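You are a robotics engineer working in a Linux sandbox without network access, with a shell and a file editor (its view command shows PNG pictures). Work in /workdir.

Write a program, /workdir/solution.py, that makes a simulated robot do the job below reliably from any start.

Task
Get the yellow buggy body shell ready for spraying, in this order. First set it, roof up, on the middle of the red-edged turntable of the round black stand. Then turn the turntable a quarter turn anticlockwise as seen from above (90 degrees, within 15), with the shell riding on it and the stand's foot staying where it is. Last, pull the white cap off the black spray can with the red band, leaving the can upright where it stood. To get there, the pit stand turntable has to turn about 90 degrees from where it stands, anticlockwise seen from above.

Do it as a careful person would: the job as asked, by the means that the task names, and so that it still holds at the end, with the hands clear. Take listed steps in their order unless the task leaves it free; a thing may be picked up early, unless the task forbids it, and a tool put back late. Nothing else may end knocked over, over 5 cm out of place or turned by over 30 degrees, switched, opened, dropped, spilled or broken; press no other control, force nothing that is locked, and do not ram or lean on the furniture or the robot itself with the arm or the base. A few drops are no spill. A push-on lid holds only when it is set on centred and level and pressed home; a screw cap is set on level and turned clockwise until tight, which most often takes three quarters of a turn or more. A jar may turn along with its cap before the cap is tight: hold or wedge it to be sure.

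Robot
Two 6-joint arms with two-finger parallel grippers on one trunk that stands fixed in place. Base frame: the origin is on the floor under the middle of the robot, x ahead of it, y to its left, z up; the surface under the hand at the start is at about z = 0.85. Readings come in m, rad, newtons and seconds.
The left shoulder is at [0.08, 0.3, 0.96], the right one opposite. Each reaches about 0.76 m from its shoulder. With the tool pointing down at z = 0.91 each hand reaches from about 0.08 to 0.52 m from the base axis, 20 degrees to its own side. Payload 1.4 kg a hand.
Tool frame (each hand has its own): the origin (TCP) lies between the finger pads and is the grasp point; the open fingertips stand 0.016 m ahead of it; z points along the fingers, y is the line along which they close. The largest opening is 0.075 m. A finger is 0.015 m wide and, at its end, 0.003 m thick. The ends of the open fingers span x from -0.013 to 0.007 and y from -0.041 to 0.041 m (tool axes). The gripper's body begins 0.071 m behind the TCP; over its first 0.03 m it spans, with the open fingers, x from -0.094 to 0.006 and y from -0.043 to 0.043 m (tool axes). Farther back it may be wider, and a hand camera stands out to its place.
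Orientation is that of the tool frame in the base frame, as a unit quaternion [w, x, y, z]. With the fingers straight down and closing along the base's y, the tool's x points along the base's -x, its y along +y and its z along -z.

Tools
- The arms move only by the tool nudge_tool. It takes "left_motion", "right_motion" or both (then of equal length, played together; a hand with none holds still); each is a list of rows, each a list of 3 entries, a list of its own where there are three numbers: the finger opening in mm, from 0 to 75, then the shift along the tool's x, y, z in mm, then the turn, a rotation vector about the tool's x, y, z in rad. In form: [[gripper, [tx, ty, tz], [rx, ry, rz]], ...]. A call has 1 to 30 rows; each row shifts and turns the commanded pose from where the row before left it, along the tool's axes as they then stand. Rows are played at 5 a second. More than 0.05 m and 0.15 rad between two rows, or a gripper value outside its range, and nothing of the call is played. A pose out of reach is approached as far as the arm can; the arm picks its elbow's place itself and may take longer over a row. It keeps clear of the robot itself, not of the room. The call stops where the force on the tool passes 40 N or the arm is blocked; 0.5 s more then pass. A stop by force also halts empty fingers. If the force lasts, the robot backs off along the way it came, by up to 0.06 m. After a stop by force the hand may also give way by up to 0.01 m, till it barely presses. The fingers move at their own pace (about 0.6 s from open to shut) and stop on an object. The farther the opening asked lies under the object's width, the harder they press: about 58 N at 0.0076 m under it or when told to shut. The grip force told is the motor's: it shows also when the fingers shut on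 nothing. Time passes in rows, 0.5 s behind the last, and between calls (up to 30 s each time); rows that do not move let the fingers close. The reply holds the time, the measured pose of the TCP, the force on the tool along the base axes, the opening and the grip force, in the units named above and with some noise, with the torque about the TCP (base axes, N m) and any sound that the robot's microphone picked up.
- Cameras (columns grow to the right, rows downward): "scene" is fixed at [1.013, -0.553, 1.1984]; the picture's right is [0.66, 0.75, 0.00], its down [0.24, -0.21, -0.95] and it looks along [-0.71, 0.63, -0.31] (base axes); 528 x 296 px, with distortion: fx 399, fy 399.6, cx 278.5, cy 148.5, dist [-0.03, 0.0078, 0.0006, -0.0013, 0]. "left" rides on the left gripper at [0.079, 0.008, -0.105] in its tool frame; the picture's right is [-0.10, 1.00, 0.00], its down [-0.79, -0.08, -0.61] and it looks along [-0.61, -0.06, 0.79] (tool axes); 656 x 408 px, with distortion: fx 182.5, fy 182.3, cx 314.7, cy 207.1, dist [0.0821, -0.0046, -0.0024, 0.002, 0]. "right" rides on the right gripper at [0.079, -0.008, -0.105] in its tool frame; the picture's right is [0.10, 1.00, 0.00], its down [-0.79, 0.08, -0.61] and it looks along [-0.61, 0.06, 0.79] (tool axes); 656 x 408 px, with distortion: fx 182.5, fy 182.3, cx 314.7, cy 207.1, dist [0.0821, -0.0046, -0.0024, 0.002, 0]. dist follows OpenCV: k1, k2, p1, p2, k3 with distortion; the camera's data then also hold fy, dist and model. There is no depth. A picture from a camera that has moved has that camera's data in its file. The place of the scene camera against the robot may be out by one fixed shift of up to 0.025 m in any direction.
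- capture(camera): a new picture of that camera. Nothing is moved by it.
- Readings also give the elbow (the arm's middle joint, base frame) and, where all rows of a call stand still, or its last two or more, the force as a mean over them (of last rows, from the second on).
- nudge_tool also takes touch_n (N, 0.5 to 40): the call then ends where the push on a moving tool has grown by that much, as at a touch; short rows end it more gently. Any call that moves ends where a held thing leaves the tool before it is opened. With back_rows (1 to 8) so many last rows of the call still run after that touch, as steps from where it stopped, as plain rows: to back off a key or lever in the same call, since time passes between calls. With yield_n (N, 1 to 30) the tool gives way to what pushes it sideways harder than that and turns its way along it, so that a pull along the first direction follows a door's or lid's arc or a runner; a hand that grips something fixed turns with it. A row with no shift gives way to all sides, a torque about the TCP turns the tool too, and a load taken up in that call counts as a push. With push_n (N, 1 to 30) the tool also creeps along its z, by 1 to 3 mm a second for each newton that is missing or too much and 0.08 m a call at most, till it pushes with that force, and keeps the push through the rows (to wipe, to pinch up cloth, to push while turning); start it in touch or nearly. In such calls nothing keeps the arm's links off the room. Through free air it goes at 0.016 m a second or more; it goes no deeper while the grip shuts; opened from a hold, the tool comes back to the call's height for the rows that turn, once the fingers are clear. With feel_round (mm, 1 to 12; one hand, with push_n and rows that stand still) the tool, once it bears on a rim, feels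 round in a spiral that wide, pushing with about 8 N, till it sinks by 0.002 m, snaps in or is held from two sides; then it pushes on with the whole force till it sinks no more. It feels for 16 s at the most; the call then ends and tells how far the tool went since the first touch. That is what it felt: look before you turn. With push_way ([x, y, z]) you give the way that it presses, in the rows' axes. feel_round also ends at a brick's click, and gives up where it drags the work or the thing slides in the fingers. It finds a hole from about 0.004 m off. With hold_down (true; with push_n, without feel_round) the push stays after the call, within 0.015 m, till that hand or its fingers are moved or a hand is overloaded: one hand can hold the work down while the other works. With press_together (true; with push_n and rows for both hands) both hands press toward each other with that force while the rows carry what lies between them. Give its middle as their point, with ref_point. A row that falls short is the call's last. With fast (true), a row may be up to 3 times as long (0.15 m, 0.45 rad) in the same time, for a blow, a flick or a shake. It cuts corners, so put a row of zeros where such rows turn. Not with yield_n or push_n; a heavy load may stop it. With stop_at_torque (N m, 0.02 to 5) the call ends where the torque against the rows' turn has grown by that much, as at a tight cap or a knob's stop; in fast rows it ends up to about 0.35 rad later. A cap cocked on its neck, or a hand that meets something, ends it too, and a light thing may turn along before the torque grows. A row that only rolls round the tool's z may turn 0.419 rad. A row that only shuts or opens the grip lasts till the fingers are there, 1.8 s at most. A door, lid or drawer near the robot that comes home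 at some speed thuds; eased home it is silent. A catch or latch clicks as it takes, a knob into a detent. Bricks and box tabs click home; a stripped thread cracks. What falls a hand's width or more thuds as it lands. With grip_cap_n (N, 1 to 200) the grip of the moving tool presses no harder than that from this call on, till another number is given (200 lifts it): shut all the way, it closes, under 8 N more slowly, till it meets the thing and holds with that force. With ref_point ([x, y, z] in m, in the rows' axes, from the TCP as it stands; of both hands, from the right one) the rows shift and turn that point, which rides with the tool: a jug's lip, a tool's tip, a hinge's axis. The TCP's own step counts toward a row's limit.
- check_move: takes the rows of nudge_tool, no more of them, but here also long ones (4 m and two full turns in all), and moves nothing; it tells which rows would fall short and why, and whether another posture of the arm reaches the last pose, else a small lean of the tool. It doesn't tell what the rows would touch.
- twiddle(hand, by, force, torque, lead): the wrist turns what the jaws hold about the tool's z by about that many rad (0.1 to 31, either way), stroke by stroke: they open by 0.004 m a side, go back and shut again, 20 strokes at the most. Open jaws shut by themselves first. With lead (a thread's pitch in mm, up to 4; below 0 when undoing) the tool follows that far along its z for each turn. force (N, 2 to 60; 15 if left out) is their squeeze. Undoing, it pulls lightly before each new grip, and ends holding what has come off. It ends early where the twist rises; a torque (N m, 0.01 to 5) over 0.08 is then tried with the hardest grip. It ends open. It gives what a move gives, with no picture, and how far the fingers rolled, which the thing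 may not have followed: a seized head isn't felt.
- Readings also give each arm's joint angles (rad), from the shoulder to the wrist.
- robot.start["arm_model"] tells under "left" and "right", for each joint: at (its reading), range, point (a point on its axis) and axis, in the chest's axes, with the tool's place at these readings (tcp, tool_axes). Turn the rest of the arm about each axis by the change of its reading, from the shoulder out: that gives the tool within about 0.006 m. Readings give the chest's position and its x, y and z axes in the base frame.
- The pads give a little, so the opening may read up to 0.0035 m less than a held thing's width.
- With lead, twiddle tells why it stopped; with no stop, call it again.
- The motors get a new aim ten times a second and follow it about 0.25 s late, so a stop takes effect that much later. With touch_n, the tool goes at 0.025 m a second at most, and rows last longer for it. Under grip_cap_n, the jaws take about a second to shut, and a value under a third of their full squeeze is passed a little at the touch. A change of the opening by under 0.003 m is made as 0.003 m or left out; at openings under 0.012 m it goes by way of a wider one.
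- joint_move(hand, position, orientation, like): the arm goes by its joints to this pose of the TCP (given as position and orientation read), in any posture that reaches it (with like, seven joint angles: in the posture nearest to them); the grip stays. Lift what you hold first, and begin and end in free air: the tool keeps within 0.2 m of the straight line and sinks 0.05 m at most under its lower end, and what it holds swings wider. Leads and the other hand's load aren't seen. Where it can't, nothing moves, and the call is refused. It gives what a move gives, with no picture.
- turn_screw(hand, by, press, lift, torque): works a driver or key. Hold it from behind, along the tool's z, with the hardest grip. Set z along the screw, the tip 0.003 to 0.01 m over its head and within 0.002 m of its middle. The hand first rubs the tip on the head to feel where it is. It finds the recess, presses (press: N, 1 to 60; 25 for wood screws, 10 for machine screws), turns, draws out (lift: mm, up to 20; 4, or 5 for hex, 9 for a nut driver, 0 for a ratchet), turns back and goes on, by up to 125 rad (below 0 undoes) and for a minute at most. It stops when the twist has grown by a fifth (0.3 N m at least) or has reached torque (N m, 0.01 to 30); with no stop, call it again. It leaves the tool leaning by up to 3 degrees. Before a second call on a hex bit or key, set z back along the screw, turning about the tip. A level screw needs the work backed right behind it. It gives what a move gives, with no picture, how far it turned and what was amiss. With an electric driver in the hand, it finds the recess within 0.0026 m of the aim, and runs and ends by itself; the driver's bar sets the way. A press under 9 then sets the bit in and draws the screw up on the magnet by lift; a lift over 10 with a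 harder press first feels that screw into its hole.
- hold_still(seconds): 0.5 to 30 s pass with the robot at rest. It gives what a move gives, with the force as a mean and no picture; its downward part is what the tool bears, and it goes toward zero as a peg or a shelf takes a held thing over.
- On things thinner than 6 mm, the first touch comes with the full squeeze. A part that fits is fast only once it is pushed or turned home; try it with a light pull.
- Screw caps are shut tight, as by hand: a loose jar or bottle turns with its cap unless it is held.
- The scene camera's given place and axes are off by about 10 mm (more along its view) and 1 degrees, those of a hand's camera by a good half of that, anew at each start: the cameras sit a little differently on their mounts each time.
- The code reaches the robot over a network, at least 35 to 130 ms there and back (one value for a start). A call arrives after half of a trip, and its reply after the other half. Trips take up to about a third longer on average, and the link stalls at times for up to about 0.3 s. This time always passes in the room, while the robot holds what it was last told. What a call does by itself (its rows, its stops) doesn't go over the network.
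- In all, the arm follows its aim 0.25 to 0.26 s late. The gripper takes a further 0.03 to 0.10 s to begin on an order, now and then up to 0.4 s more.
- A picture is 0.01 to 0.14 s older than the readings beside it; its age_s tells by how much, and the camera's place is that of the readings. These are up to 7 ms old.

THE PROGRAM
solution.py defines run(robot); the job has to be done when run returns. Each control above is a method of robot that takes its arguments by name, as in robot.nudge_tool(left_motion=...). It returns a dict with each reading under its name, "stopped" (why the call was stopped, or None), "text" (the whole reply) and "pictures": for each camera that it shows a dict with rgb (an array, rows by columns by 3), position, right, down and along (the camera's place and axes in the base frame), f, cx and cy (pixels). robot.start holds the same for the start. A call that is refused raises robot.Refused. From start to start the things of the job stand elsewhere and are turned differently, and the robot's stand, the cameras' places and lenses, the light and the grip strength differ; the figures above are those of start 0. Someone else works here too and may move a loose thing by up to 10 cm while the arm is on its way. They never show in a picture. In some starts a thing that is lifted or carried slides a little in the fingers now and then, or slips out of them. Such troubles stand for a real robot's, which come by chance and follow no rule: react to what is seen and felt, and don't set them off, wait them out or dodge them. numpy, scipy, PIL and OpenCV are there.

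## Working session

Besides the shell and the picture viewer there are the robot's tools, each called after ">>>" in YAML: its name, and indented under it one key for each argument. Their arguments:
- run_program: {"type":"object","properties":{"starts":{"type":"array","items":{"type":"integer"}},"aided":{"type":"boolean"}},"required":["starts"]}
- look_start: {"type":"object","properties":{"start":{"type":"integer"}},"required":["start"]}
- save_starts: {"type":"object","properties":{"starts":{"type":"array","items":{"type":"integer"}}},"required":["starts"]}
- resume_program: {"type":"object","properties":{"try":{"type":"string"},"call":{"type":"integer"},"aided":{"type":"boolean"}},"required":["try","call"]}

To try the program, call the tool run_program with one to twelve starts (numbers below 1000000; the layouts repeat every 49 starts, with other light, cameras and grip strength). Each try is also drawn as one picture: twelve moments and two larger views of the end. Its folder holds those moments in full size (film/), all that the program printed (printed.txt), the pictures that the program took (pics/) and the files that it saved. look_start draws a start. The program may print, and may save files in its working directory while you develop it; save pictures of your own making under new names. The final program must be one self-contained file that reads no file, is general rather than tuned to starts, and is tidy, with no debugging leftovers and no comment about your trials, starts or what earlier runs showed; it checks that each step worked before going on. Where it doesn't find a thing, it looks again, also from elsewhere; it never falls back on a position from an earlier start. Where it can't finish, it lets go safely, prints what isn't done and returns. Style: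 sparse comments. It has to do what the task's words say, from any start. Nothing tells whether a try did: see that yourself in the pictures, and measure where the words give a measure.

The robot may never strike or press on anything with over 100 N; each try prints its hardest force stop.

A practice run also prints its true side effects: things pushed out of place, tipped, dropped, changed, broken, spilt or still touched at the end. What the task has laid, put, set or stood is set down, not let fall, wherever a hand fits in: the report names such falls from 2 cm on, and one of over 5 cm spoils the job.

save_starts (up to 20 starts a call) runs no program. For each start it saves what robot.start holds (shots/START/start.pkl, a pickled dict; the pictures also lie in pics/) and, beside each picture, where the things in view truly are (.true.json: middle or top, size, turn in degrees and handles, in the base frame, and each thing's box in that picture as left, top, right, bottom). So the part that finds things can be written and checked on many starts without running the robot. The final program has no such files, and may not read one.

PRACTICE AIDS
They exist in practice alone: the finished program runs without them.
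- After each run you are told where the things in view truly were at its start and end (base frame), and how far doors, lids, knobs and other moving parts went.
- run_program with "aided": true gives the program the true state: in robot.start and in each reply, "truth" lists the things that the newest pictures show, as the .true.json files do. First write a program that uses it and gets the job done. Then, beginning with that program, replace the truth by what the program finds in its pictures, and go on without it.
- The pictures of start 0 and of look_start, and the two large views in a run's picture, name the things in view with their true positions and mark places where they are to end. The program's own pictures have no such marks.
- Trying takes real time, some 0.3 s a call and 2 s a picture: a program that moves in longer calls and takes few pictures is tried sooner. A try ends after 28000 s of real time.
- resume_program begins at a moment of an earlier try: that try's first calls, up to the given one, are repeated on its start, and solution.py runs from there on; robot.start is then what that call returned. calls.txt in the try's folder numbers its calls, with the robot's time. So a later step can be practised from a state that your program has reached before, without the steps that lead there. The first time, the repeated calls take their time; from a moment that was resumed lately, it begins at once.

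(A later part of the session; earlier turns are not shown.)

>>> run_program:
  starts: [8,17,7,18]
  aided: true

```text
start 8: the program ran to its end; ended at 162 s after 86 calls; force stops 0; side effects: none; picture: runs/022_start8/film.png
truly, at the start (base frame, m): buggy body shell middle [0.631, -0.327, 0.872], turned -7.0 degrees; pit stand top top [0.62, -0.05, 0.902], turned -90.0 degrees; pit stand turntable middle [0.62, -0.05, 0.897], turned to -0.0 degrees (shut 0.0, open 360.0); red spray paint can middle [0.603, 0.161, 0.939], turned 123.0 degrees; lid middle [0.603, 0.161, 1.023], turned 123.0 degrees; pit stand middle [0.62, -0.05, 0.871], turned -90.0 degrees; kitchen scale tare button middle [0.754, 0.185, 0.869], slid to -0.0 (shut 0.0, open 0.002); ribbed front wheel middle [0.788, -0.352, 0.877], turned -3.0 degrees; front suspension arm middle [0.786, -0.386, 0.875], turned to -0.1 degrees (shut -2.0, open 11.0); front suspension arm middle [0.788, -0.463, 0.875], turned to -0.1 degrees (shut -2.0, open 11.0); pliers middle [0.738, 0.008, 0.858], turned -84.0 degrees; ribbed front wheel middle [0.79, -0.5, 0.877], turned 0.0 degrees; kitchen scale middle [0.84, 0.24, 0.859], turned -90.0 degrees
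truly, at the end (base frame, m): buggy body shell middle [0.613, -0.332, 0.872], turned -52.0 degrees; pit stand top top [0.62, -0.05, 0.902], turned -90.0 degrees; pit stand turntable middle [0.62, -0.05, 0.897], turned to -0.0 degrees (shut 0.0, open 360.0); red spray paint can middle [0.603, 0.161, 0.939], turned 123.0 degrees; lid middle [0.603, 0.161, 1.023], turned 123.0 degrees
truly, parts that move: pit stand turntable turns from 0 (shut) to 360 (open) degrees: -0 at the start, -0 to -0 on the way, -0 at the end; kitchen scale tare button slides from 0 (shut) to 2 (open) mm: -0 at the start, -0 to -0 on the way, -0 at the end; front suspension arm turns from -2 (shut) to 11 (open) degrees: -0.1 at the start, -0.1 to -0.1 on the way, -0.1 at the end; front suspension arm turns from -2 (shut) to 11 (open) degrees: -0.1 at the start, -0.1 to -0.1 on the way, -0.1 at the end; servo tester knob turns from -70 (shut) to 70 (open) degrees: -0 at the start, -0 to -0 on the way, -0 at the end; servo tester switch slides from 0 (shut) to 8 (open) mm: 0 at the start, 0 to 0 on the way, 0 at the end; battery strap turns from 0 (shut) to 115 (open) degrees: -0 at the start, -0 to -0 on the way, -0 at the end; rear suspension arm turns from -2 (shut) to 11 (open) degrees: -0.1 at the start, -0.1 to -0.1 on the way, -0.1 at the end
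TROUBLE a move was stopped: stopped in row 4 (right hand): the held thing left the tool; the commanded pose is now the measured one
TROUBLE a move was stopped: stopped in row 20 (right hand): the held thing left the tool; the commanded pose is now the measured one
TROUBLE the stand is no longer where it was seen
TROUBLE the stand is no longer where it was seen
Not finished (the stand is no longer where it was seen): the shell is not set on the turntable; the turntable is not turned; the cap is not off the can; the can is not seen upright at its place; the shell is not seen in place at the end

start 17: the program ran to its end; ended at 273 s after 182 calls; force stops 0; side effects: none; picture: runs/022_start17/film.png
truly, at the start (base frame, m): buggy body shell middle [0.57, -0.301, 0.872], turned 118.0 degrees; pit stand top top [0.57, -0.05, 0.902], turned -90.0 degrees; pit stand turntable middle [0.57, -0.05, 0.897], turned to -0.0 degrees (shut 0.0, open 360.0); red spray paint can middle [0.506, 0.076, 0.939], turned 45.0 degrees; lid middle [0.506, 0.076, 1.023], turned 45.0 degrees; pit stand middle [0.57, -0.05, 0.871], turned -90.0 degrees; kitchen scale tare button middle [0.704, 0.185, 0.869], slid to -0.0 (shut 0.0, open 0.002); ribbed front wheel middle [0.738, -0.352, 0.877], turned -3.0 degrees; steering knuckle middle [0.738, -0.358, 0.877], turned to -0.0 degrees (shut -25.0, open 25.0); front suspension arm middle [0.736, -0.386, 0.875], turned to -0.1 degrees (shut -2.0, open 11.0); tie rod middle [0.752, -0.381, 0.877], slid to -0.0 (shut -0.007, open 0.007); ribbed front wheel middle [0.74, -0.5, 0.877], turned 0.0 degrees; servo tester switch middle [0.772, -0.161, 0.868], slid to 0.0 (shut 0.0, open 0.008); pliers middle [0.688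, 0.008, 0.858], turned -84.0 degrees; kitchen scale middle [0.79, 0.24, 0.859], turned -90.0 degrees; servo tester knob middle [0.789, -0.165, 0.872], turned to -0.0 degrees (shut -70.0, open 70.0)
truly, at the end (base frame, m): buggy body shell middle [0.567, -0.047, 0.924], turned -131.0 degrees; pit stand top top [0.57, -0.05, 0.902], turned 1.0 degrees; pit stand turntable middle [0.57, -0.05, 0.897], turned to 90.9 degrees (shut 0.0, open 360.0); red spray paint can middle [0.511, 0.083, 0.939], turned 42.0 degrees; lid middle [0.441, 0.058, 0.876], turned -14.0 degrees; kitchen scale tare button middle [0.704, 0.185, 0.869], slid to -0.0 (shut 0.0, open 0.002)
truly, parts that move: pit stand turntable turns from 0 (shut) to 360 (open) degrees: -0 at the start, -0 to 90.9 on the way, 90.9 at the end; kitchen scale tare button slides from 0 (shut) to 2 (open) mm: -0 at the start, -0 to -0 on the way, -0 at the end; steering knuckle turns from -25 (shut) to 25 (open) degrees: -0 at the start, -0 to -0 on the way, -0 at the end; front suspension arm turns from -2 (shut) to 11 (open) degrees: -0.1 at the start, -0.1 to -0.1 on the way, -0.1 at the end; tie rod slides from -7 (shut) to 7 (open) mm: -0 at the start, -0 to -0 on the way, -0 at the end; servo tester switch slides from 0 (shut) to 8 (open) mm: 0 at the start, 0 to 0 on the way, 0 at the end; servo tester knob turns from -70 (shut) to 70 (open) degrees: -0 at the start, -0 to -0 on the way, -0 at the end; steering knuckle turns from -25 (shut) to 25 (open) degrees: -0 at the start, -0 to -0 on the way, -0 at the end

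start 7: the program ran to its end; ended at 190 s after 104 calls; force stops 0; side effects: none; picture: runs/022_start7/film.png
truly, at the start (base frame, m): buggy body shell middle [0.521, -0.271, 0.872], turned -114.0 degrees; pit stand top top [0.57, -0.05, 0.902], turned -90.0 degrees; pit stand turntable middle [0.57, -0.05, 0.897], turned to -0.0 degrees (shut 0.0, open 360.0); red spray paint can middle [0.605, 0.251, 0.939], turned -31.0 degrees; lid middle [0.605, 0.251, 1.023], turned -31.0 degrees; kitchen scale tare button middle [0.704, 0.185, 0.869], slid to -0.0 (shut 0.0, open 0.002); pit stand middle [0.57, -0.05, 0.871], turned -90.0 degrees; kitchen scale middle [0.79, 0.24, 0.859], turned -90.0 degrees; pliers middle [0.688, 0.008, 0.858], turned -84.0 degrees; ribbed front wheel middle [0.74, -0.5, 0.877], turned 0.0 degrees; front suspension arm middle [0.738, -0.463, 0.875], turned to -0.1 degrees (shut -2.0, open 11.0); tie rod middle [0.755, -0.468, 0.877], slid to -0.0 (shut -0.007, open 0.007); ribbed front wheel middle [0.738, -0.352, 0.877], turned -3.0 degrees; steering bellcrank middle [0.765, -0.434, 0.872], turned to -0.0 degrees (shut -25.0, open 25.0); steering bellcrank middle [0.764, -0.414, 0.872], turned to -0.0 degrees (shut -25.0, open 25.0)
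truly, at the end (base frame, m): buggy body shell middle [0.528, -0.27, 0.872], turned -115.0 degrees; pit stand top top [0.57, -0.05, 0.902], turned -90.0 degrees; pit stand turntable middle [0.57, -0.05, 0.897], turned to -0.0 degrees (shut 0.0, open 360.0); red spray paint can middle [0.605, 0.251, 0.939], turned -31.0 degrees; lid middle [0.605, 0.251, 1.023], turned -31.0 degrees
truly, parts that move: pit stand turntable turns from 0 (shut) to 360 (open) degrees: -0 at the start, -0 to -0 on the way, -0 at the end; kitchen scale tare button slides from 0 (shut) to 2 (open) mm: -0 at the start, -0 to -0 on the way, -0 at the end; front suspension arm turns from -2 (shut) to 11 (open) degrees: -0.1 at the start, -0.1 to -0.1 on the way, -0.1 at the end; tie rod slides from -7 (shut) to 7 (open) mm: -0 at the start, -0 to -0 on the way, -0 at the end; steering bellcrank turns from -25 (shut) to 25 (open) degrees: -0 at the start, -0 to -0 on the way, -0 at the end; steering bellcrank turns from -25 (shut) to 25 (open) degrees: -0 at the start, -0 to -0 on the way, -0 at the end; servo tester switch slides from 0 (shut) to 8 (open) mm: 0 at the start, 0 to 0 on the way, 0 at the end; servo tester knob turns from -70 (shut) to 70 (open) degrees: -0 at the start, -0 to -0 on the way, -0 at the end
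TROUBLE the stand is no longer where it was seen
TROUBLE the stand is no longer where it was seen
TROUBLE the stand is no longer where it was seen
TROUBLE the stand is no longer where it was seen
Not finished (the stand is no longer where it was seen): the shell is not set on the turntable; the turntable is not turned; the cap is not off the can; the can is not seen upright at its place; the shell is not seen in place at the end

start 18: the program ran to its end; ended at 453 s after 121 calls; force stops 0; side effects: none; picture: runs/022_start18/film.png
truly, at the start (base frame, m): buggy body shell middle [0.63, -0.175, 0.872], turned 50.0 degrees; pit stand top top [0.62, 0.1, 0.902], turned -90.0 degrees; pit stand turntable middle [0.62, 0.1, 0.897], turned to -0.0 degrees (shut 0.0, open 360.0); red spray paint can middle [0.501, 0.294, 0.939], turned 144.0 degrees; lid middle [0.501, 0.294, 1.023], turned 144.0 degrees; pit stand middle [0.62, 0.1, 0.871], turned -90.0 degrees; front suspension arm middle [0.788, -0.313, 0.875], turned to -0.1 degrees (shut -2.0, open 11.0); front suspension arm middle [0.786, -0.236, 0.875], turned to -0.1 degrees (shut -2.0, open 11.0); steering knuckle middle [0.79, -0.34, 0.877], turned to -0.0 degrees (shut -25.0, open 25.0); ribbed front wheel middle [0.79, -0.35, 0.877], turned 0.0 degrees; ribbed front wheel middle [0.788, -0.202, 0.877], turned -3.0 degrees; tie rod middle [0.805, -0.318, 0.877], slid to -0.0 (shut -0.007, open 0.007); steering bellcrank middle [0.815, -0.284, 0.872], turned to -0.0 degrees (shut -25.0, open 25.0); steering bellcrank middle [0.814, -0.264, 0.872], turned to -0.0 degrees (shut -25.0, open 25.0); drag link middle [0.828, -0.292, 0.879], slid to -0.0 (shut -0.006, open 0.006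); servo horn middle [0.839, -0.285, 0.873], turned to -0.0 degrees (shut -30.0, open 30.0)
truly, at the end (base frame, m): buggy body shell middle [0.63, -0.175, 0.872], turned 50.0 degrees; pit stand top top [0.62, 0.1, 0.902], turned -90.0 degrees; pit stand turntable middle [0.62, 0.1, 0.897], turned to -0.0 degrees (shut 0.0, open 360.0); red spray paint can middle [0.501, 0.294, 0.939], turned 144.0 degrees; lid middle [0.501, 0.294, 1.023], turned 144.0 degrees
truly, parts that move: pit stand turntable turns from 0 (shut) to 360 (open) degrees: -0 at the start, -0 to -0 on the way, -0 at the end; front suspension arm turns from -2 (shut) to 11 (open) degrees: -0.1 at the start, -0.1 to -0.1 on the way, -0.1 at the end; front suspension arm turns from -2 (shut) to 11 (open) degrees: -0.1 at the start, -0.1 to -0.1 on the way, -0.1 at the end; steering knuckle turns from -25 (shut) to 25 (open) degrees: -0 at the start, -0 to -0 on the way, -0 at the end; tie rod slides from -7 (shut) to 7 (open) mm: -0 at the start, -0 to -0 on the way, -0 at the end; steering bellcrank turns from -25 (shut) to 25 (open) degrees: -0 at the start, -0 to -0 on the way, -0 at the end; steering bellcrank turns from -25 (shut) to 25 (open) degrees: -0 at the start, -0 to -0 on the way, -0 at the end; drag link slides from -6 (shut) to 6 (open) mm: -0 at the start, -0 to -0 on the way, -0 at the end
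TROUBLE the can is no longer where it was seen
TROUBLE the can is no longer where it was seen
TROUBLE the can is no longer where it was seen
TROUBLE the can is no longer where it was seen
Not finished (the can is no longer where it was seen): the shell is not set on the turntable; the turntable is not turned; the cap is not off the can; the can is not seen upright at its place; the shell is not seen in place at the end
```

```bash
cd /workdir && wc -l dev/{kin,cam,weave,edges,hand,body,things,arm,bench,plan,dbg,job}.py && cat dev/job.py
```

```text
  124 dev/kin.py
   56 dev/cam.py
   59 dev/weave.py
   40 dev/edges.py
   60 dev/hand.py
   34 dev/body.py
  369 dev/things.py
  139 dev/arm.py
  105 dev/bench.py
  296 dev/plan.py
   54 dev/dbg.py
  581 dev/job.py
 1917 total
COAST = np.radians(4)
SHELL_GRIP, DRAG_GRIP, CAN_GRIP, CAP_GRIP, CAN_WEIGHT = 14, 9, 40, 25, 3.0
LOOKOUTS = [(0.3, 0.25), (0.42, 0.0), (0.42, 0.55), (0.3, -0.3), (0.47, 0.85)]


class Job:
    def __init__(self, robot):
        latest = dict(robot.start)
        self.robot, self.bench = robot, Bench()
        self.left, self.right = Arm(robot, "left", latest), Arm(robot, "right", latest)
        self.left.other, self.right.other = self.right, self.left
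        self.things = self.bench.things
        self.agreeing = [self.right]
        self.loads = {}
        self.start_yaw = self.can_home = None
        self.cap_off = False

    # Moving and looking

    def check(self, stopped):
        if stopped:
            raise Failed(f"a move was stopped: {stopped}")

    def travel(self, arm, goal):
        load = self.loads.get(arm.side)
        path = route(self.bench, arm, goal, load and load[:2])
        self.check(arm.go(*path, step=0.03, turn=0.12))

    def lookout(self, arm, reach, inward):
        """A pose above everything on the bench, from which the hand's camera looks over it."""
        heading = inward * -np.sign(arm.kin.base[1])
        return aim(arm.kin.base * [1, 1, 0] + reach * rotz(heading)[:, 0] + UP * (TABLE + 0.26), 0.65, heading)

    def park(self, arm):
        self.travel(arm, self.lookout(arm, 0.27, -0.2))

    def look(self, arm, calibrate=False):
        sight = arm.look(calibrate)
        self.bench.note(sight, keep=arm in self.agreeing)
        say('look', arm.side, 'lev', sight.levelled, 'err', np.degrees(rotvec(arm.turn_error)).round(1), (arm.shift_error * 1000).round(1))
        return sight

    def on_stand(self):
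        return "shell" in self.things and self.things["shell"][2, 3] > TABLE + PAD_Z / 2

    def spot(self, sight, name):
        """Finds a thing in a picture and notes its pose."""
        if name == "shell":
            T = self.spot_shell(sight)
        else:
            T = find_can(sight, not self.cap_off) if name == "can" else find_stand(sight)
        dbg_spot(self, name, T)
        if T is not None:
            self.things[name] = lying([*T[:2, 3], yaw(T)], T[2, 3] if name == "shell" else TABLE)
            self.bench.eyes[name] = sight.pose[:3, 3]
        return T is not None

    def spot_shell(self, sight):
        levels = [TABLE + PAD_Z, TABLE][::1 if self.on_stand() else -1]
        for z in levels:
            S = find_shell(sight, z)
            if S is not None and (z == TABLE or "stand" in self.things and across(S, self.things["stand"]) < 0.07):
                return lying([*S[:2, 3], yaw(S)], z)
        return None

    def search(self, name):
        """Looks over the bench from one high place after another until the thing is seen."""
        for place, arm in product(LOOKOUTS, [self.right, self.left][::-1 if name == "can" else 1]):
            self.travel(arm, self.lookout(arm, *place))
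            found = self.spot(self.look(arm, calibrate=True), name)
            if place != LOOKOUTS[0]:
                self.park(arm)
            if found:
                return
        raise Failed(f"the {name} was not found")

    def locate(self, arm, name, heading=None, tilt=0.7, beside=()):
        """Measures a thing from near by, with those beside it in view; gives the picture that did it."""
        tried = []
        for _ in range(8):
            if name not in self.things or len(tried) == 3:
                self.search(name)
                tried = []
            before = self.things[name]
            views = vantages(self.bench, arm, (name, *beside), heading, tilt) or vantages(self.bench, arm, [name], heading, tilt)
            views = [V for V in views if all(apart(V, U)[0] > 0.07 for U in tried)]
            if not views:
                break
            self.travel(arm, views[0])
            sight = self.look(arm, calibrate=True)
            if not self.spot(sight, name) or not sight.levelled:
                tried.append(views[0])
            elif across(before, self.things[name]) < 0.04 and sight.shows(sight.project(outline(name, self.things[name])[:, :3])).mean() > 0.9:
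                return sight
        raise Failed(f"the {name} could not be measured")

    def look_round(self, arm, name, plan):
        """Gives the first plan that comes up while the hand looks at the mat round a thing from one side after another."""
        found, outward = plan(), arm.outward(self.things[name][:3, 3])
        for side in (0, -0.7, 0.7):
            if found is None:
                for V in vantages(self.bench, arm, [name], outward + side, 0.3)[:1]:
                    self.travel(arm, raised(V, 0.04) if arm.room(raised(V, 0.04)) > 0.05 else V)
                    self.look(arm)
                    found = plan()
        return found

    def survey(self):
        for arm in (self.left, self.right):
            T = arm.pose()
            high = self.lookout(arm, 0.25, arm.outward(T[:3, 3]) * -np.sign(arm.kin.base[1]))
            self.check(arm.go(raised(T, 0.03), *leg(arm, raised(T, 0.03), high), step=0.03, turn=0.12))
        for arm, names in ((self.left, ["can"]), (self.right, ["can", "stand", "shell"])):
            self.travel(arm, self.lookout(arm, *LOOKOUTS[0]))
            sight = self.look(arm, calibrate=True)
            for name in names:
                self.spot(sight, name)
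        self.park(self.left)
        for name in names:
            if name not in self.things:
                self.search(name)

    # The shell

    def can_is_near(self):
        return across(self.things["can"], self.things["stand"]) < 0.21

    def measure_stand(self):
        near = self.can_is_near()
        sight = self.locate(self.right, "stand", beside=["can"] * int(near))
        if not self.spot(sight, "can") and near:
            self.locate(self.right, "can", tilt=0.9)
        self.start_yaw = yaw(self.things["stand"])

    def measure_load(self, arm):
        """Measures the shell and, if it lies on the turntable, the stand in what the shell leaves bare of it."""
        before = self.things["shell"] if self.on_stand() else None
        sight = self.locate(arm, "shell", beside=["stand"] * int(self.on_stand()))
        if not self.on_stand():
            return False
        S, P = self.things["shell"], self.things["stand"]
        if before is not None:
            P = P @ frame(rotz(yaw(S) - yaw(before)))
        sight.cover(HULL + WING, S)
        F, counts = fit_stand(sight, P, spans=(8, 6, 4, 3))
        dbg_spot(self, 'stand', F)
        say('counts', counts.tolist(), 'dyaw', np.degrees(wrap(yaw(F) - yaw(P))).round(1))
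        if counts[1, 0] >= 6:
            turned = counts[0, 0] >= 6 and abs(wrap(yaw(F) - yaw(P))) > 0.08
            P = lying([*F[:2, 3], yaw(F if turned else P)], TABLE)
        self.things["stand"] = P
        self.spot(sight, "can")
        say('OFFSET', (1000 * (inv(self.things["shell"]) @ self.things["stand"])[:2, 3]).round(1))
        dbg_offset(self)
        return True

    def off_middle(self):
        return across(self.things["shell"] @ frame(p=[-0.004, 0, 0]), self.things["stand"])

    def set_shell(self):
        bench, right, left = self.bench, self.right, self.left
        for _ in range(7):
            if not self.on_stand():
                self.measure_stand()
            if self.measure_load(right) and self.off_middle() < 0.009:
                return
            plan = plan_shell(bench, right, left)
            if plan is None:
                dbg_dump(self)
                plan = self.look_round(right, "shell", lambda: plan_shell(bench.changed(can=None), right, left))
                if plan is None:
                    break
                if plan[0]:
                    self.clear_can(plan[0][1], QUARTER, right.balls(plan[0][1] @ plan[0][0], OPEN))
                    continue
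            carry, drag = plan
            say('plan', carry and (np.degrees([tilt_of(carry[0]), yaw(carry[1])]).round()), drag and 'drag')
            if carry:
                self.carry_shell(*carry)
            else:
                self.drag_shell(drag)
        raise Failed("the shell could not be set on the middle of the turntable")

    def pinch_shell(self, G, force):
        """Comes down on the cabin and shuts the hand; gives how far the shell lay from where it was thought to be."""
        arm, S = self.right, self.things["shell"]
        self.travel(arm, raised(G, HOVER))
        F, share = track_shell(self.look(arm), S)
        dbg_spot(self, 'shell', F)
        say('pregrasp share', round(share, 2), 'shift', (1000 * (inv(S) @ F)[:3, 3]).round(1), np.degrees(yaw(inv(S) @ F)).round(1))
        if share < 0.4 or across(F, S) > 0.015 or abs(yaw(inv(S) @ F)) > 0.15:
            raise Failed("the shell is no longer where it was seen")
        self.things["shell"] = lying([*F[:2, 3], yaw(F)], S[2, 3])
        G = self.things["shell"] @ inv(S) @ G
        arm.settle(raised(G, HOVER * 0.8), within=0.002, tries=2)
        self.check(arm.push_on(raised(G, 0.006), step=0.008))
        arm.settle(G)
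        width = arm.fingers(0, rest=6, grip_cap_n=force)
        st(arm, 'pinched')
        if not 0.03 < width < 0.06:
            raise Failed("the fingers missed the cabin")

        # The fingers bring the cabin into line with them.
        H = inv(self.things["shell"]) @ arm.pose()
        askew = heading_of(H) - np.pi * round(heading_of(H) / np.pi)
        self.things["shell"] = self.things["shell"] @ lying([*H[:2, 3], askew], 0) @ frame(p=[-H[0, 3], 0, 0])
        self.loads["right"] = ("shell", inv(arm.pose()) @ self.things["shell"], None)

    def release_shell(self):
        arm = self.right
        S = arm.pose() @ self.loads.pop("right")[1]
        self.things["shell"] = lying([*S[:2, 3], yaw(S)], TABLE + PAD_Z * (S[2, 3] > TABLE + PAD_Z / 2))
        arm.fingers(75)
        self.check(arm.push_on(raised(arm.pose(), HOVER), step=0.01))

    def drag_shell(self, path):
        arm = self.right
        self.pinch_shell(path[0], DRAG_GRIP)
        rise = arm.pose()[2, 3] - path[0][2, 3]
        self.check(arm.push_on(*(raised(T, rise + 0.002) for T in path[1:]), step=0.008, turn=0.05))
        arm.settle(raised(path[-1], rise), within=0.003, tries=2)
        st(arm, 'dragged')
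        self.release_shell()

    def carry_shell(self, H, D):
        arm, from_mat = self.right, not self.on_stand()
        self.pinch_shell(self.things["shell"] @ H, SHELL_GRIP)
        G, held = arm.pose(), self.loads["right"][1]
        self.loads["right"] = ("shell", held, G)
        dbg_held(self, 'pinched', inv(held))
        top = raised(G, TABLE + PAD_Z + 0.025 - self.things["shell"][2, 3])
        inward = -rotz(arm.outward(G[:3, 3]))[:, 0]
        top = next((T for T in (shifted(top, d * inward) for d in (0, 0.015, 0.03, 0.05)) if arm.room(T) > 0.02), top)
        self.check(arm.push_on(raised(G, 0.02), top, step=0.012))
        if from_mat:
            D = self.sight_stand(D @ inv(held)) @ D
        G = D @ inv(held)
        self.travel(arm, raised(G, 0.025))
        self.look(arm)
        dbg_held(self, 'hover', inv(held))
        if arm.opening() < 0.025:
            raise Failed("the shell slipped out")
        arm.settle(raised(G, 0.015), tries=2)
        arm.settle(raised(G, 0.007), within=0.001)
        say('above', (1000 * (arm.pose() - G)[:3, 3]).round(1))
        self.check(arm.push_on(raised(G, -0.002), step=0.003))
        say('down1', (1000 * (arm.pose() - G)[:3, 3]).round(1))
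        arm.settle(raised(G, -0.002), within=0.002, tries=1)
        say('down2', (1000 * (arm.pose() - G)[:3, 3]).round(1))
        self.release_shell()

    def sight_stand(self, G):
        """Halts beside the pose G over the stand to see the stand past the shell; gives the shift from where it was thought to be."""
        arm, P, held = self.right, self.things["stand"], self.loads["right"][1]
        ahead = rotz(heading_of(G))[:, 0]
        halts = [shifted(G, UP * 0.025 - back * ahead + 0.115 * np.cross(ahead, UP)) for back in (0.02, 0.04, 0.06, 0.08)]
        self.travel(arm, next((T for T in halts if arm.room(T) > 0.05), halts[-1]))
        sight = self.look(arm)
        dbg_held(self, 'beside', inv(held))
        sight.cover(HULL + WING, arm.pose() @ held)
        F, counts = fit_stand(sight, P, spans=(12, 8, 6, 4, 3))
        dbg_spot(self, 'stand', F)
        say('beside', counts.tolist(), (1000 * (F - P)[:2, 3]).round(1))
        if counts[:, 0].sum() < max(12, 0.45 * counts[:, 1].sum()) or across(F, P) > 0.015:
            raise Failed("the stand is no longer where it was seen")
        shift = frame(p=(F - P)[:3, 3] * [1, 1, 0])
        self.things["stand"] = shift @ P
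        return shift

    # The turntable

    def turn_left(self):
        return QUARTER - wrap(yaw(self.things["stand"]) - self.start_yaw)

    def turn_plate(self):
        bench, right, left = self.bench, self.right, self.left
        for _ in range(6):
            rest = self.turn_left()
            say('REST', np.degrees(rest).round(1))
            if np.radians(-11) < rest < np.radians(8):
                return
            angle = rest - np.sign(rest) * COAST
            plan = lambda arm: plan_push(bench, arm, self.things["stand"], self.things["shell"], angle)[1]
            free = bench.things_gap(sweep(self.things["shell"], self.things["stand"], angle), shell=None, stand=None) > 0.001
            if free and plan(right):
                self.push_plate(right, plan(right))
            elif free and plan(left):
                self.park(right)
                self.measure_with_left()
                self.push_plate(left, plan(left))
                self.park(left)
            else:
                dbg_dump(self)
                self.clear_can(self.things["shell"], angle)
            if not self.measure_load(right):
                raise Failed("the shell came off the turntable")
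        if abs(self.turn_left()) > np.radians(12):
            raise Failed(f"the turntable is {np.degrees(self.turn_left()):.0f} degrees short of its quarter turn")

    def measure_with_left(self):
        """Makes the left hand's places agree with the right one's at the shell."""
        S = self.things["shell"]
        self.locate(self.left, "shell", beside=["stand"])
        if across(S, self.things["shell"]) > 0.04:
            raise Failed("the shell is no longer where it was seen")
        self.left.shift_error[:2] += (S - self.things["shell"])[:2, 3]
        self.things["shell"] = S

    def push_plate(self, arm, path):
        say('push', arm.side, np.degrees([tilt_of(path[0])] + [heading_of(T) for T in path]).round())
        self.travel(arm, raised(path[0], HOVER + 0.01) if arm.room(raised(path[0], HOVER + 0.01)) > 0 else raised(path[0], HOVER))
        self.look(arm)
        arm.fingers(0, grip_cap_n=200)
        arm.settle(raised(path[0], 0.03), within=0.002, tries=2)
        self.check(arm.push_on(raised(path[0], 0.004), step=0.008))
        arm.settle(path[0], tries=2)
        for T in path[1:-1]:
            self.check(arm.push_on(T, step=0.004, turn=0.06))
            arm.settle(T, tries=1)
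            dbg_push(self, arm, T)
        S, P = self.things["shell"], self.things["stand"]
        turn = frame(rotz(wrap(np.arctan2(*(path[-2] - P)[1::-1, 3]) - np.arctan2(*(path[1] - P)[1::-1, 3]))))
        self.things["shell"], self.things["stand"] = P @ turn @ inv(P) @ S, P @ turn
        self.check(arm.push_on(path[-1], step=0.005))
        arm.settle(path[-1], within=0.003, tries=1)
        self.check(arm.push_on(raised(path[-1], HOVER), step=0.01))
        self.travel(arm, raised(backed(path[-1], 0.07), 0.05))
        arm.fingers(75)

    # The can

    def face_can(self, arm, H):
        """Brings the open hand before the can, to where it sees it between its fingers; gives the hold's pose."""
        C = self.things["can"]
        self.travel(arm, backed(C @ H, STANDOFF))
        for _ in range(3):
            arm.settle(backed(C @ H, STANDOFF), within=0.002, tries=2)
            F, sure = fit_can(self.look(arm), C, 0.02, (14, 9, 6, 4, 3), not self.cap_off)
            before, C = C, frame(p=apply(F, UP * H[2, 3]) * [1, 1, 0] + UP * TABLE)
            dbg_spot(self, 'can', C)
            say('track', sure, (1000 * (C - before)[:2, 3]).round(1), 'lean', np.degrees(F[:2, 2]).round(1))
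            if not sure or across(C, self.things["can"]) > 0.02:
                raise Failed("the can is no longer where it was seen")
            if across(C, before) < 0.004:
                break
        return C @ H

    def take(self, arm, G, force):
        arm.settle(backed(G, 0.05), within=0.002, tries=2)
        for distance in (0.03, 0.012, 0):
            self.check(arm.push_on(backed(G, distance), step=0.006))
        arm.settle(G, tries=2)
        width = arm.fingers(0, rest=4, grip_cap_n=force)
        st(arm, 'took')
        if not 0.058 < width < 0.071:
            raise Failed("the fingers missed the can")

    def take_can(self, H):
        arm = self.left
        G = self.face_can(arm, H)
        self.take(arm, G, CAN_GRIP)
        arm.shift_error[:2] += (self.things["can"] @ H - G)[:2, 3]
        self.loads["left"] = ("can", inv(arm.pose()) @ self.things["can"], None)

    def move_can(self, M):
        """Lifts the held can a little and stands it at M."""
        arm, G = self.left, self.left.pose()
        goal = shifted(G, (M - self.things["can"])[:3, 3])
        self.check(arm.send([arm.kin.bearing(arm.as_read(raised(G, 0.012)), UP * CAN_WEIGHT)], step=0.006))
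        arm.settle(raised(G, 0.012), within=0.003, tries=3)
        st(arm, 'can up')
        dbg_can(self)
        self.check(arm.push_on(raised(goal, 0.012), step=0.006))
        arm.settle(raised(goal, 0.008), within=0.002, tries=2)
        st(arm, 'can over')
        dbg_can(self)
        self.things["can"] = M
        self.check(arm.go(goal, step=0.004))
        arm.settle(raised(goal, -0.001), tries=2)
        st(arm, 'can down')
        dbg_can(self)

    def withdraw(self, arm):
        """Opens the hand and draws it straight back from the can."""
        self.loads.pop(arm.side, None)
        arm.fingers(75)
        G = arm.pose()
        for distance in (0.02, 0.045, STANDOFF):
            self.check(arm.push_on(backed(G, distance), step=0.008))
        dbg_can(self)

    def locate_can_left(self):
        """Measures the can with the left hand, and makes that hand's places agree with the right one's there."""
        arm, C = self.left, self.things["can"]
        sight = self.locate(arm, "can", arm.outward(C[:3, 3]) - 0.9, 0.9)
        if across(C, self.things["can"]) > 0.04:
            raise Failed("the can is no longer where it was seen")
        shift = (C - self.things["can"])[:3, 3]
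        arm.shift_error += shift
        sight.pose, self.things["can"], self.agreeing = shifted(sight.pose, shift), C, [self.right, arm]
        self.bench.note(sight)

    def shift_can(self, serves):
        """Stands the can at the nearest free place that serves."""
        bench, arm, C = self.bench, self.left, self.things["can"]
        self.park(self.right)
        self.locate_can_left()
        M = self.look_round(arm, "can", lambda: next((M for M in can_shifts(bench, C) if serves(M) and can_holds(bench, arm, C, M)), None))
        if M is None:
            dbg_dump(self)
            raise Failed("the can is in the way or out of reach, and there is no other place for it")
        say('SHIFT', (M - C)[:2, 3])
        self.carry_can(M)
        self.park(arm)
        self.locate(self.right, "can", tilt=0.9)

    def carry_can(self, M):
        arm, C = self.left, self.things["can"]
        holds = can_holds(self.bench, arm, C, M)
        if not holds:
            raise Failed("the left hand cannot take the can")
        self.take_can(min(holds, key=lambda t: abs(wrap(heading_of(t[1]) - arm.outward(C[:3, 3]) + 0.6)) - 20 * t[0])[1])
        if self.can_home is None:
            self.can_home = C
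        self.move_can(M)
        self.withdraw(arm)

    def clear_can(self, D, angle, *more):
        """Stands the can out of the way of the shell at D, as it turns by this angle, and of the hand that turns it."""
        bench = self.bench
        needed = turning_room(bench.changed(can=None), self.right, self.left, D, angle)
        if needed is None:
            raise Failed("the hands find no way to turn the turntable")
        self.locate(self.right, "can", tilt=0.9)
        self.shift_can(lambda M: bench.things_gap(np.vstack([needed, *more]), can=M, shell=None, stand=None) > 0.025)

    def pull_cap(self):
        bench, left, right = self.bench, self.left, self.right
        if self.cap_off:
            return
        self.locate(right, "can", right.outward(self.things["can"][:3, 3]) + 0.3, 0.9)
        plan = lambda C, *steepest: plan_uncap(bench, left, right, C, self.things["can"] if self.can_home is None else self.can_home, *steepest)
        if plan(self.things["can"]) is None:
            self.shift_can(lambda M: plan(M, 1.3))
        holds = plan(self.things["can"])
        if holds is None:
            dbg_dump(self)
            raise Failed("the hands cannot both reach the can")
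        self.locate_can_left()
        say('holds', np.degrees([heading_of(holds[0]), heading_of(holds[1]), tilt_of(holds[1])]).round())
        H = self.face_can(right, holds[1])
        self.take_can(holds[0])
        self.take(right, H, CAP_GRIP)
        H = right.pose()
        self.pop_cap()
        self.loads["right"] = ("cap", inv(H) @ frame(p=[*H[:2, 3], TABLE + CAP_Z[0]]), None)
        self.check(right.go(raised(H, 0.05), backed(raised(H, 0.05), STANDOFF), step=0.012))
        st(right, 'cap up')
        self.put_cap()
        if self.can_home is not None:
            self.move_can(self.can_home)
        self.withdraw(left)

    def pop_cap(self):
        """The left hand bears the can down while the right one pulls the cap and rocks it."""
        left, right = self.left, self.right
        L, R, rest = left.reading(), right.reading(), left.command
        axis = rotz(heading_of(R))[:, 0]
        for force in (5, 10, 13):
            self.check(left.send([left.kin.bearing(L, -UP * force)], step=0.01, rest=2))
        st(left, 'press')
        for force, rock in ((5, 0), (5, 0.08), (5, -0.08), (7, 0.14), (7, -0.14), (9, 0.2), (9, -0.2)):
            B = right.kin.bearing(R, UP * force)
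            stopped = right.send([frame(rot(axis * rock) @ B[:3, :3], B[:3, 3])], step=0.01, turn=0.04, rest=2)
            st(right, f'pull {force} {rock} {"pop" in right.latest["text"]}')
            self.cap_off = bool(right.reading()[2, 3] - R[2, 3] > 0.015 + left.reading()[2, 3] - L[2, 3] and right.opening() > 0.05)
            if stopped or self.cap_off:
                break
        if not self.cap_off:
            right.send([R], step=0.01)
        left.send([rest], step=0.01)
        dbg_can(self)
        if not self.cap_off:
            raise Failed("the cap did not come off")

    def put_cap(self):
        """Sets the cap down rim first; where the hand has to lean less than it did, the cap swings level in a light grip."""
        arm = self.right
        H = inv(self.loads["right"][1])
        T = plan_cap_place(self.bench, arm, H[2, 3])
        ahead = rotz(heading_of(T))[:, 0]
        rim = T[:3, 3] + CAN_RADIUS * ahead - UP * H[2, 3]
        arc = [frame(T[:3, :3], rim + rot(a * np.cross(UP, ahead)) @ (T[:3, 3] - rim)) for a in np.linspace(tilt_of(H) - tilt_of(T), 0, 4)]
        self.travel(arm, raised(arc[0], 0.035))
        self.look(arm)
        dbg_can(self)
        arm.settle(raised(arc[0], 0.015), within=0.003, tries=2)
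        self.check(arm.push_on(raised(arc[0], 0.002), step=0.005))
        arm.fingers(0, grip_cap_n=4)
        arm.push_on(*arc[1:], step=0.003)
        arm.settle(raised(T, -0.002), tries=2)
        st(arm, 'cap down')
        dbg_can(self)
        self.loads.pop("right")
        self.things["cap"] = raised(frame(p=T[:3, 3]), -H[2, 3])
        arm.fingers(75)
        self.check(arm.push_on(raised(arm.pose(), 0.06), step=0.01))
        dbg_can(self)

    def restore_can(self):
        """Sees that the can stands upright where it stood, and stands it there if it does not."""
        for _ in range(3):
            self.locate(self.left, "can", self.left.outward(self.things["can"][:3, 3]) - 0.9, 0.9)
            if self.can_home is None or across(self.things["can"], self.can_home) < 0.015:
                return self.park(self.left)
            self.park(self.right)
            self.carry_can(self.can_home)
        raise Failed("the can is not back at its place")

    # The whole

    def review(self):
        if not self.measure_load(self.right) or self.off_middle() > 0.02 or abs(self.turn_left()) > np.radians(14):
            self.set_shell()
            self.turn_plate()

    def let_go(self):
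        """Sets down what the hands hold and draws them back."""
        for arm in (self.right, self.left):
            name, held, home = self.loads.get(arm.side, (None,) * 3)
            holding = arm.opening() > 0.025
            if name == "cap" and holding:
                self.put_cap()
            elif name == "shell" and holding:
                if home is not None:
                    self.travel(arm, raised(home, 0.025))
                    arm.settle(raised(home, 0.007), tries=3)
                    arm.settle(home, tries=2)
                self.release_shell()
            elif name == "can":
                C = arm.pose() @ held
                self.things["can"] = frame(p=[*C[:2, 3], TABLE])
                if holding:
                    arm.go(raised(arm.pose(), TABLE - C[2, 3]), step=0.004)
                self.withdraw(arm)
            elif "can" in self.things and across(arm.pose(), self.things["can"]) < 0.05:
                self.withdraw(arm)
            else:
                self.loads.pop(arm.side, None)
                arm.fingers(75)

    def attempt(self, step, tries=4):
        for left in reversed(range(tries)):
            try:
                return step()
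            except Failed as trouble:
                say('TROUBLE', trouble)
                print('TROUBLE', trouble)
                dbg_dump(self)
                self.let_go()
                if not left:
                    raise


def run(robot):
    job = Job(robot)
    steps = [("the bench is not surveyed", job.survey), ("the shell is not set on the turntable", job.set_shell),
             ("the turntable is not turned", job.turn_plate), ("the cap is not off the can", job.pull_cap),
             ("the can is not seen upright at its place", job.restore_can), ("the shell is not seen in place at the end", job.review)]
    try:
        while steps:
            say('=====', steps[0][0], job.right.latest['time_s'])
            job.attempt(steps[0][1])
            steps.pop(0)
    except (Failed, robot.Refused) as trouble:
        print(f"Not finished ({trouble}): " + "; ".join(text for text, _ in steps))
    for arm in (job.left, job.right):
        try:
            job.park(arm)
        except (Failed, robot.Refused) as trouble:
            print(f"The {arm.side} hand is not drawn back: {trouble}")
```

```bash
cd /workdir && cat runs/022_start7/log.txt | cut -c1-220 | head -120
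```

```text
===== the bench is not surveyed 0.0
#0 look left lev True err [ 0.2  2.6 -0.3] [  0.    0.  -10.5]
  spot can MISS
#1 look right lev True err [ 1.   1.1 -0.6] [0.  0.  1.4]
  spot can [0.6006 0.2519 0.8504] 0.0 | err [-4.4  0.9] 0.0 tilt 0
  spot stand [ 0.5658 -0.0483  0.8501] 5.5 | err [-4.2  1.7] 5.5 tilt 0
  spot shell [ 0.5204 -0.2674  0.85  ] 156.5 | err [-0.6  3.6] 0.5 tilt 0
===== the shell is not set on the turntable 17.2
#2 look right lev True err [ 0.8  0.5 -1.3] [ 0.   0.  -3.5]
  spot stand [ 0.5712 -0.048   0.8501] -179.1 | err [1.2 2. ] -179.1 tilt 0
  spot can [0.6121 0.2572 0.8514] 0.0 | err [7.1 6.2] 0.0 tilt 0
#3 look right lev True err [ 1.   0.9 -0.5] [ 0.   0.  -1.1]
  spot shell [ 0.5245 -0.2717  0.85  ] 157.1 | err [ 3.5 -0.7] 1.1 tilt 0
plan [  49. -129.] None
#4 look right lev True err [ 1.1 -0.5 -1.1] [ 0.   0.  -2.8]
  spot shell [ 0.5205 -0.2688  0.8507] 156.0 | err [-0.5  2.2] -0.0 tilt 0
pregrasp share 0.8 shift [ 4.8 -1.2  0.7] -1.1
pinched right t 44.2 p [ 0.531  -0.2739  0.8924] lead [-0.7  0.2 -5.5] F [-0.4 -0.5  0.8] op 0.0422 
#5 look right lev False err [ 1.1 -0.5 -1.1] [ 0.   0.  -2.8]
  held pinched op 0.0422 share 0.35 [-3.4  2.9  0.4] [ 0.3 -0.1 -0.1] | true [-1.9  0.2  1. ] tilt 0 yaw 0.3
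#6 look right lev True err [ 1.1  1.3 -0.8] [ 0.  0. -6.]
  held beside op 0.0422 share 0.69 [-12.9  -0.5  -2.9] [-2.1  2.3  0.5] | true [ 1.3 -1.2  2.2] tilt 1 yaw 0.3
  spot stand [ 0.5722 -0.0501  0.8499] -177.1 | err [ 2.2 -0.1] -177.1 tilt 0
beside [[4, 12], [3, 4]] [ 0.9 -2. ]
TROUBLE the stand is no longer where it was seen
DUMP 1
#7 look right lev True err [ 0.8  0.6 -1.3] [ 0.  0. -3.]
  spot stand [ 0.5709 -0.0479  0.8502] 0.6 | err [0.9 2.1] 0.6 tilt 0
  spot can [0.6106 0.2566 0.8511] 0.0 | err [5.6 5.6] 0.0 tilt 0
#8 look right lev True err [ 1.   1.  -0.8] [ 0.  0. -1.]
  spot shell [ 0.5262 -0.2711  0.85  ] 156.5 | err [ 2.2 -1.1] 0.5 tilt 0
plan [  49. -129.] None
#9 look right lev True err [ 1.2 -0.6 -1.3] [ 0.   0.  -2.7]
  spot shell [ 0.5229 -0.2683  0.8507] 155.3 | err [-1.1  1.7] -0.7 tilt 0
pregrasp share 0.78 shift [ 4.1 -1.3  0.7] -1.2
pinched right t 87.2 p [ 0.5331 -0.2724  0.8912] lead [ 0.3  0.7 -2.8] F [ 0.5 -0.5  0.6] op 0.0431 
#10 look right lev False err [ 1.2 -0.6 -1.3] [ 0.   0.  -2.7]
  held pinched op 0.0431 share 0.53 [-9.5 -0.6 -0.6] [-0.2  0.5  1. ] | true [-1.7  1.6  1. ] tilt 0 yaw 0.8
#11 look right lev True err [ 1.   1.4 -0.9] [ 0.   0.  -4.5]
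  held beside op 0.0431 share 0.69 [-12.   -0.6  -3. ] [-2.5  1.9  0.9] | true [ 1.  -1.9  1.8] tilt 2 yaw 0.5
  spot stand [ 0.5727 -0.0512  0.8498] 2.3 | err [ 2.7 -1.2] 2.3 tilt 0
beside [[4, 12], [4, 6]] [ 1.8 -3.4]
TROUBLE the stand is no longer where it was seen
DUMP 2
#12 look right lev True err [ 0.8  0.8 -1.4] [ 0.   0.  -2.7]
  spot stand [ 0.5709 -0.0476  0.8502] 0.7 | err [0.9 2.4] 0.7 tilt 0
  spot can [0.6103 0.2567 0.8511] 0.0 | err [5.3 5.7] 0.0 tilt 0
#13 look right lev True err [ 1.1  0.2 -0.7] [ 0.   0.  -1.8]
  spot shell [ 0.5265 -0.2683  0.85  ] 155.4 | err [ 0.5 -1.3] -0.6 tilt 0
plan [  49. -129.] None
#14 look right lev True err [ 1.2 -0.5 -1.1] [ 0.   0.  -2.6]
  spot shell [ 0.5249 -0.2678  0.8509] 155.2 | err [-1.1 -0.8] -0.8 tilt 0
pregrasp share 0.76 shift [1.7 0.2 0.9] -0.2
pinched right t 127.7 p [ 0.5356 -0.2736  0.8924] lead [-0.6 -1.1 -5.8] F [-3.8 -0.8  0.8] op 0.0419 
#15 look right lev False err [ 1.2 -0.5 -1.1] [ 0.   0.  -2.6]
  held pinched op 0.0419 share 0.35 [-4.   2.7  0.4] [-0.  -0.1 -0.8] | true [-0.2 -0.6  1. ] tilt 0 yaw -0.2
#16 look right lev True err [ 1.2  1.3 -0.9] [ 0.   0.  -5.6]
  held beside op 0.0418 share 0.63 [-11.9  -1.   -2.4] [-3.5  1.4  0.9] | true [ 0.9 -1.8  1.8] tilt 2 yaw -0.4
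  spot stand [ 0.5723 -0.051   0.8499] 3.0 | err [ 2.3 -1. ] 3.0 tilt 0
beside [[4, 12], [3, 4]] [ 1.4 -3.5]
TROUBLE the stand is no longer where it was seen
DUMP 3
#17 look right lev True err [ 0.9  0.8 -1.4] [ 0.  0. -3.]
  spot stand [ 0.5708 -0.0476  0.8502] 0.9 | err [0.8 2.4] 0.9 tilt 0
  spot can [0.6091 0.2552 0.8513] 0.0 | err [4.1 4.2] 0.0 tilt 0
#18 look right lev True err [ 1.2  0.2 -0.6] [ 0.   0.  -1.6]
  spot shell [ 0.5291 -0.2697  0.85  ] 155.2 | err [ 1.1 -0.7] 0.2 tilt 0
plan [  49. -129.] None
#19 look right lev True err [ 1.1 -0.5 -1. ] [ 0.   0.  -2.7]
  spot shell [ 0.5279 -0.2693  0.8507] 155.0 | err [-0.1 -0.3] -0.0 tilt 0
pregrasp share 0.85 shift [1.2 0.1 0.7] -0.3
pinched right t 167.3 p [ 0.5376 -0.2744  0.8913] lead [ 0.8 -0.9 -4. ] F [-0.9 -0.1  0.3] op 0.0434 
#20 look right lev False err [ 1.1 -0.5 -1. ] [ 0.   0.  -2.7]
  held pinched op 0.0434 share 0.61 [-9.3 -0.7 -0.6] [-0.   0.1  0.8] | true [-0.4  0.1  1. ] tilt 0 yaw 0.2
#21 look right lev True err [ 1.1  1.3 -1.1] [ 0.   0.  -4.6]
  held beside op 0.0434 share 0.64 [-11.3   0.1  -2.2] [-0.7  1.9 -0.1] | true [ 1.9 -1.5  3. ] tilt 2 yaw -0.5
  spot stand [ 0.5726 -0.0507  0.8498] 2.4 | err [ 2.6 -0.7] 2.4 tilt 0
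beside [[4, 12], [4, 7]] [ 1.8 -3.1]
TROUBLE the stand is no longer where it was seen
DUMP 4
```

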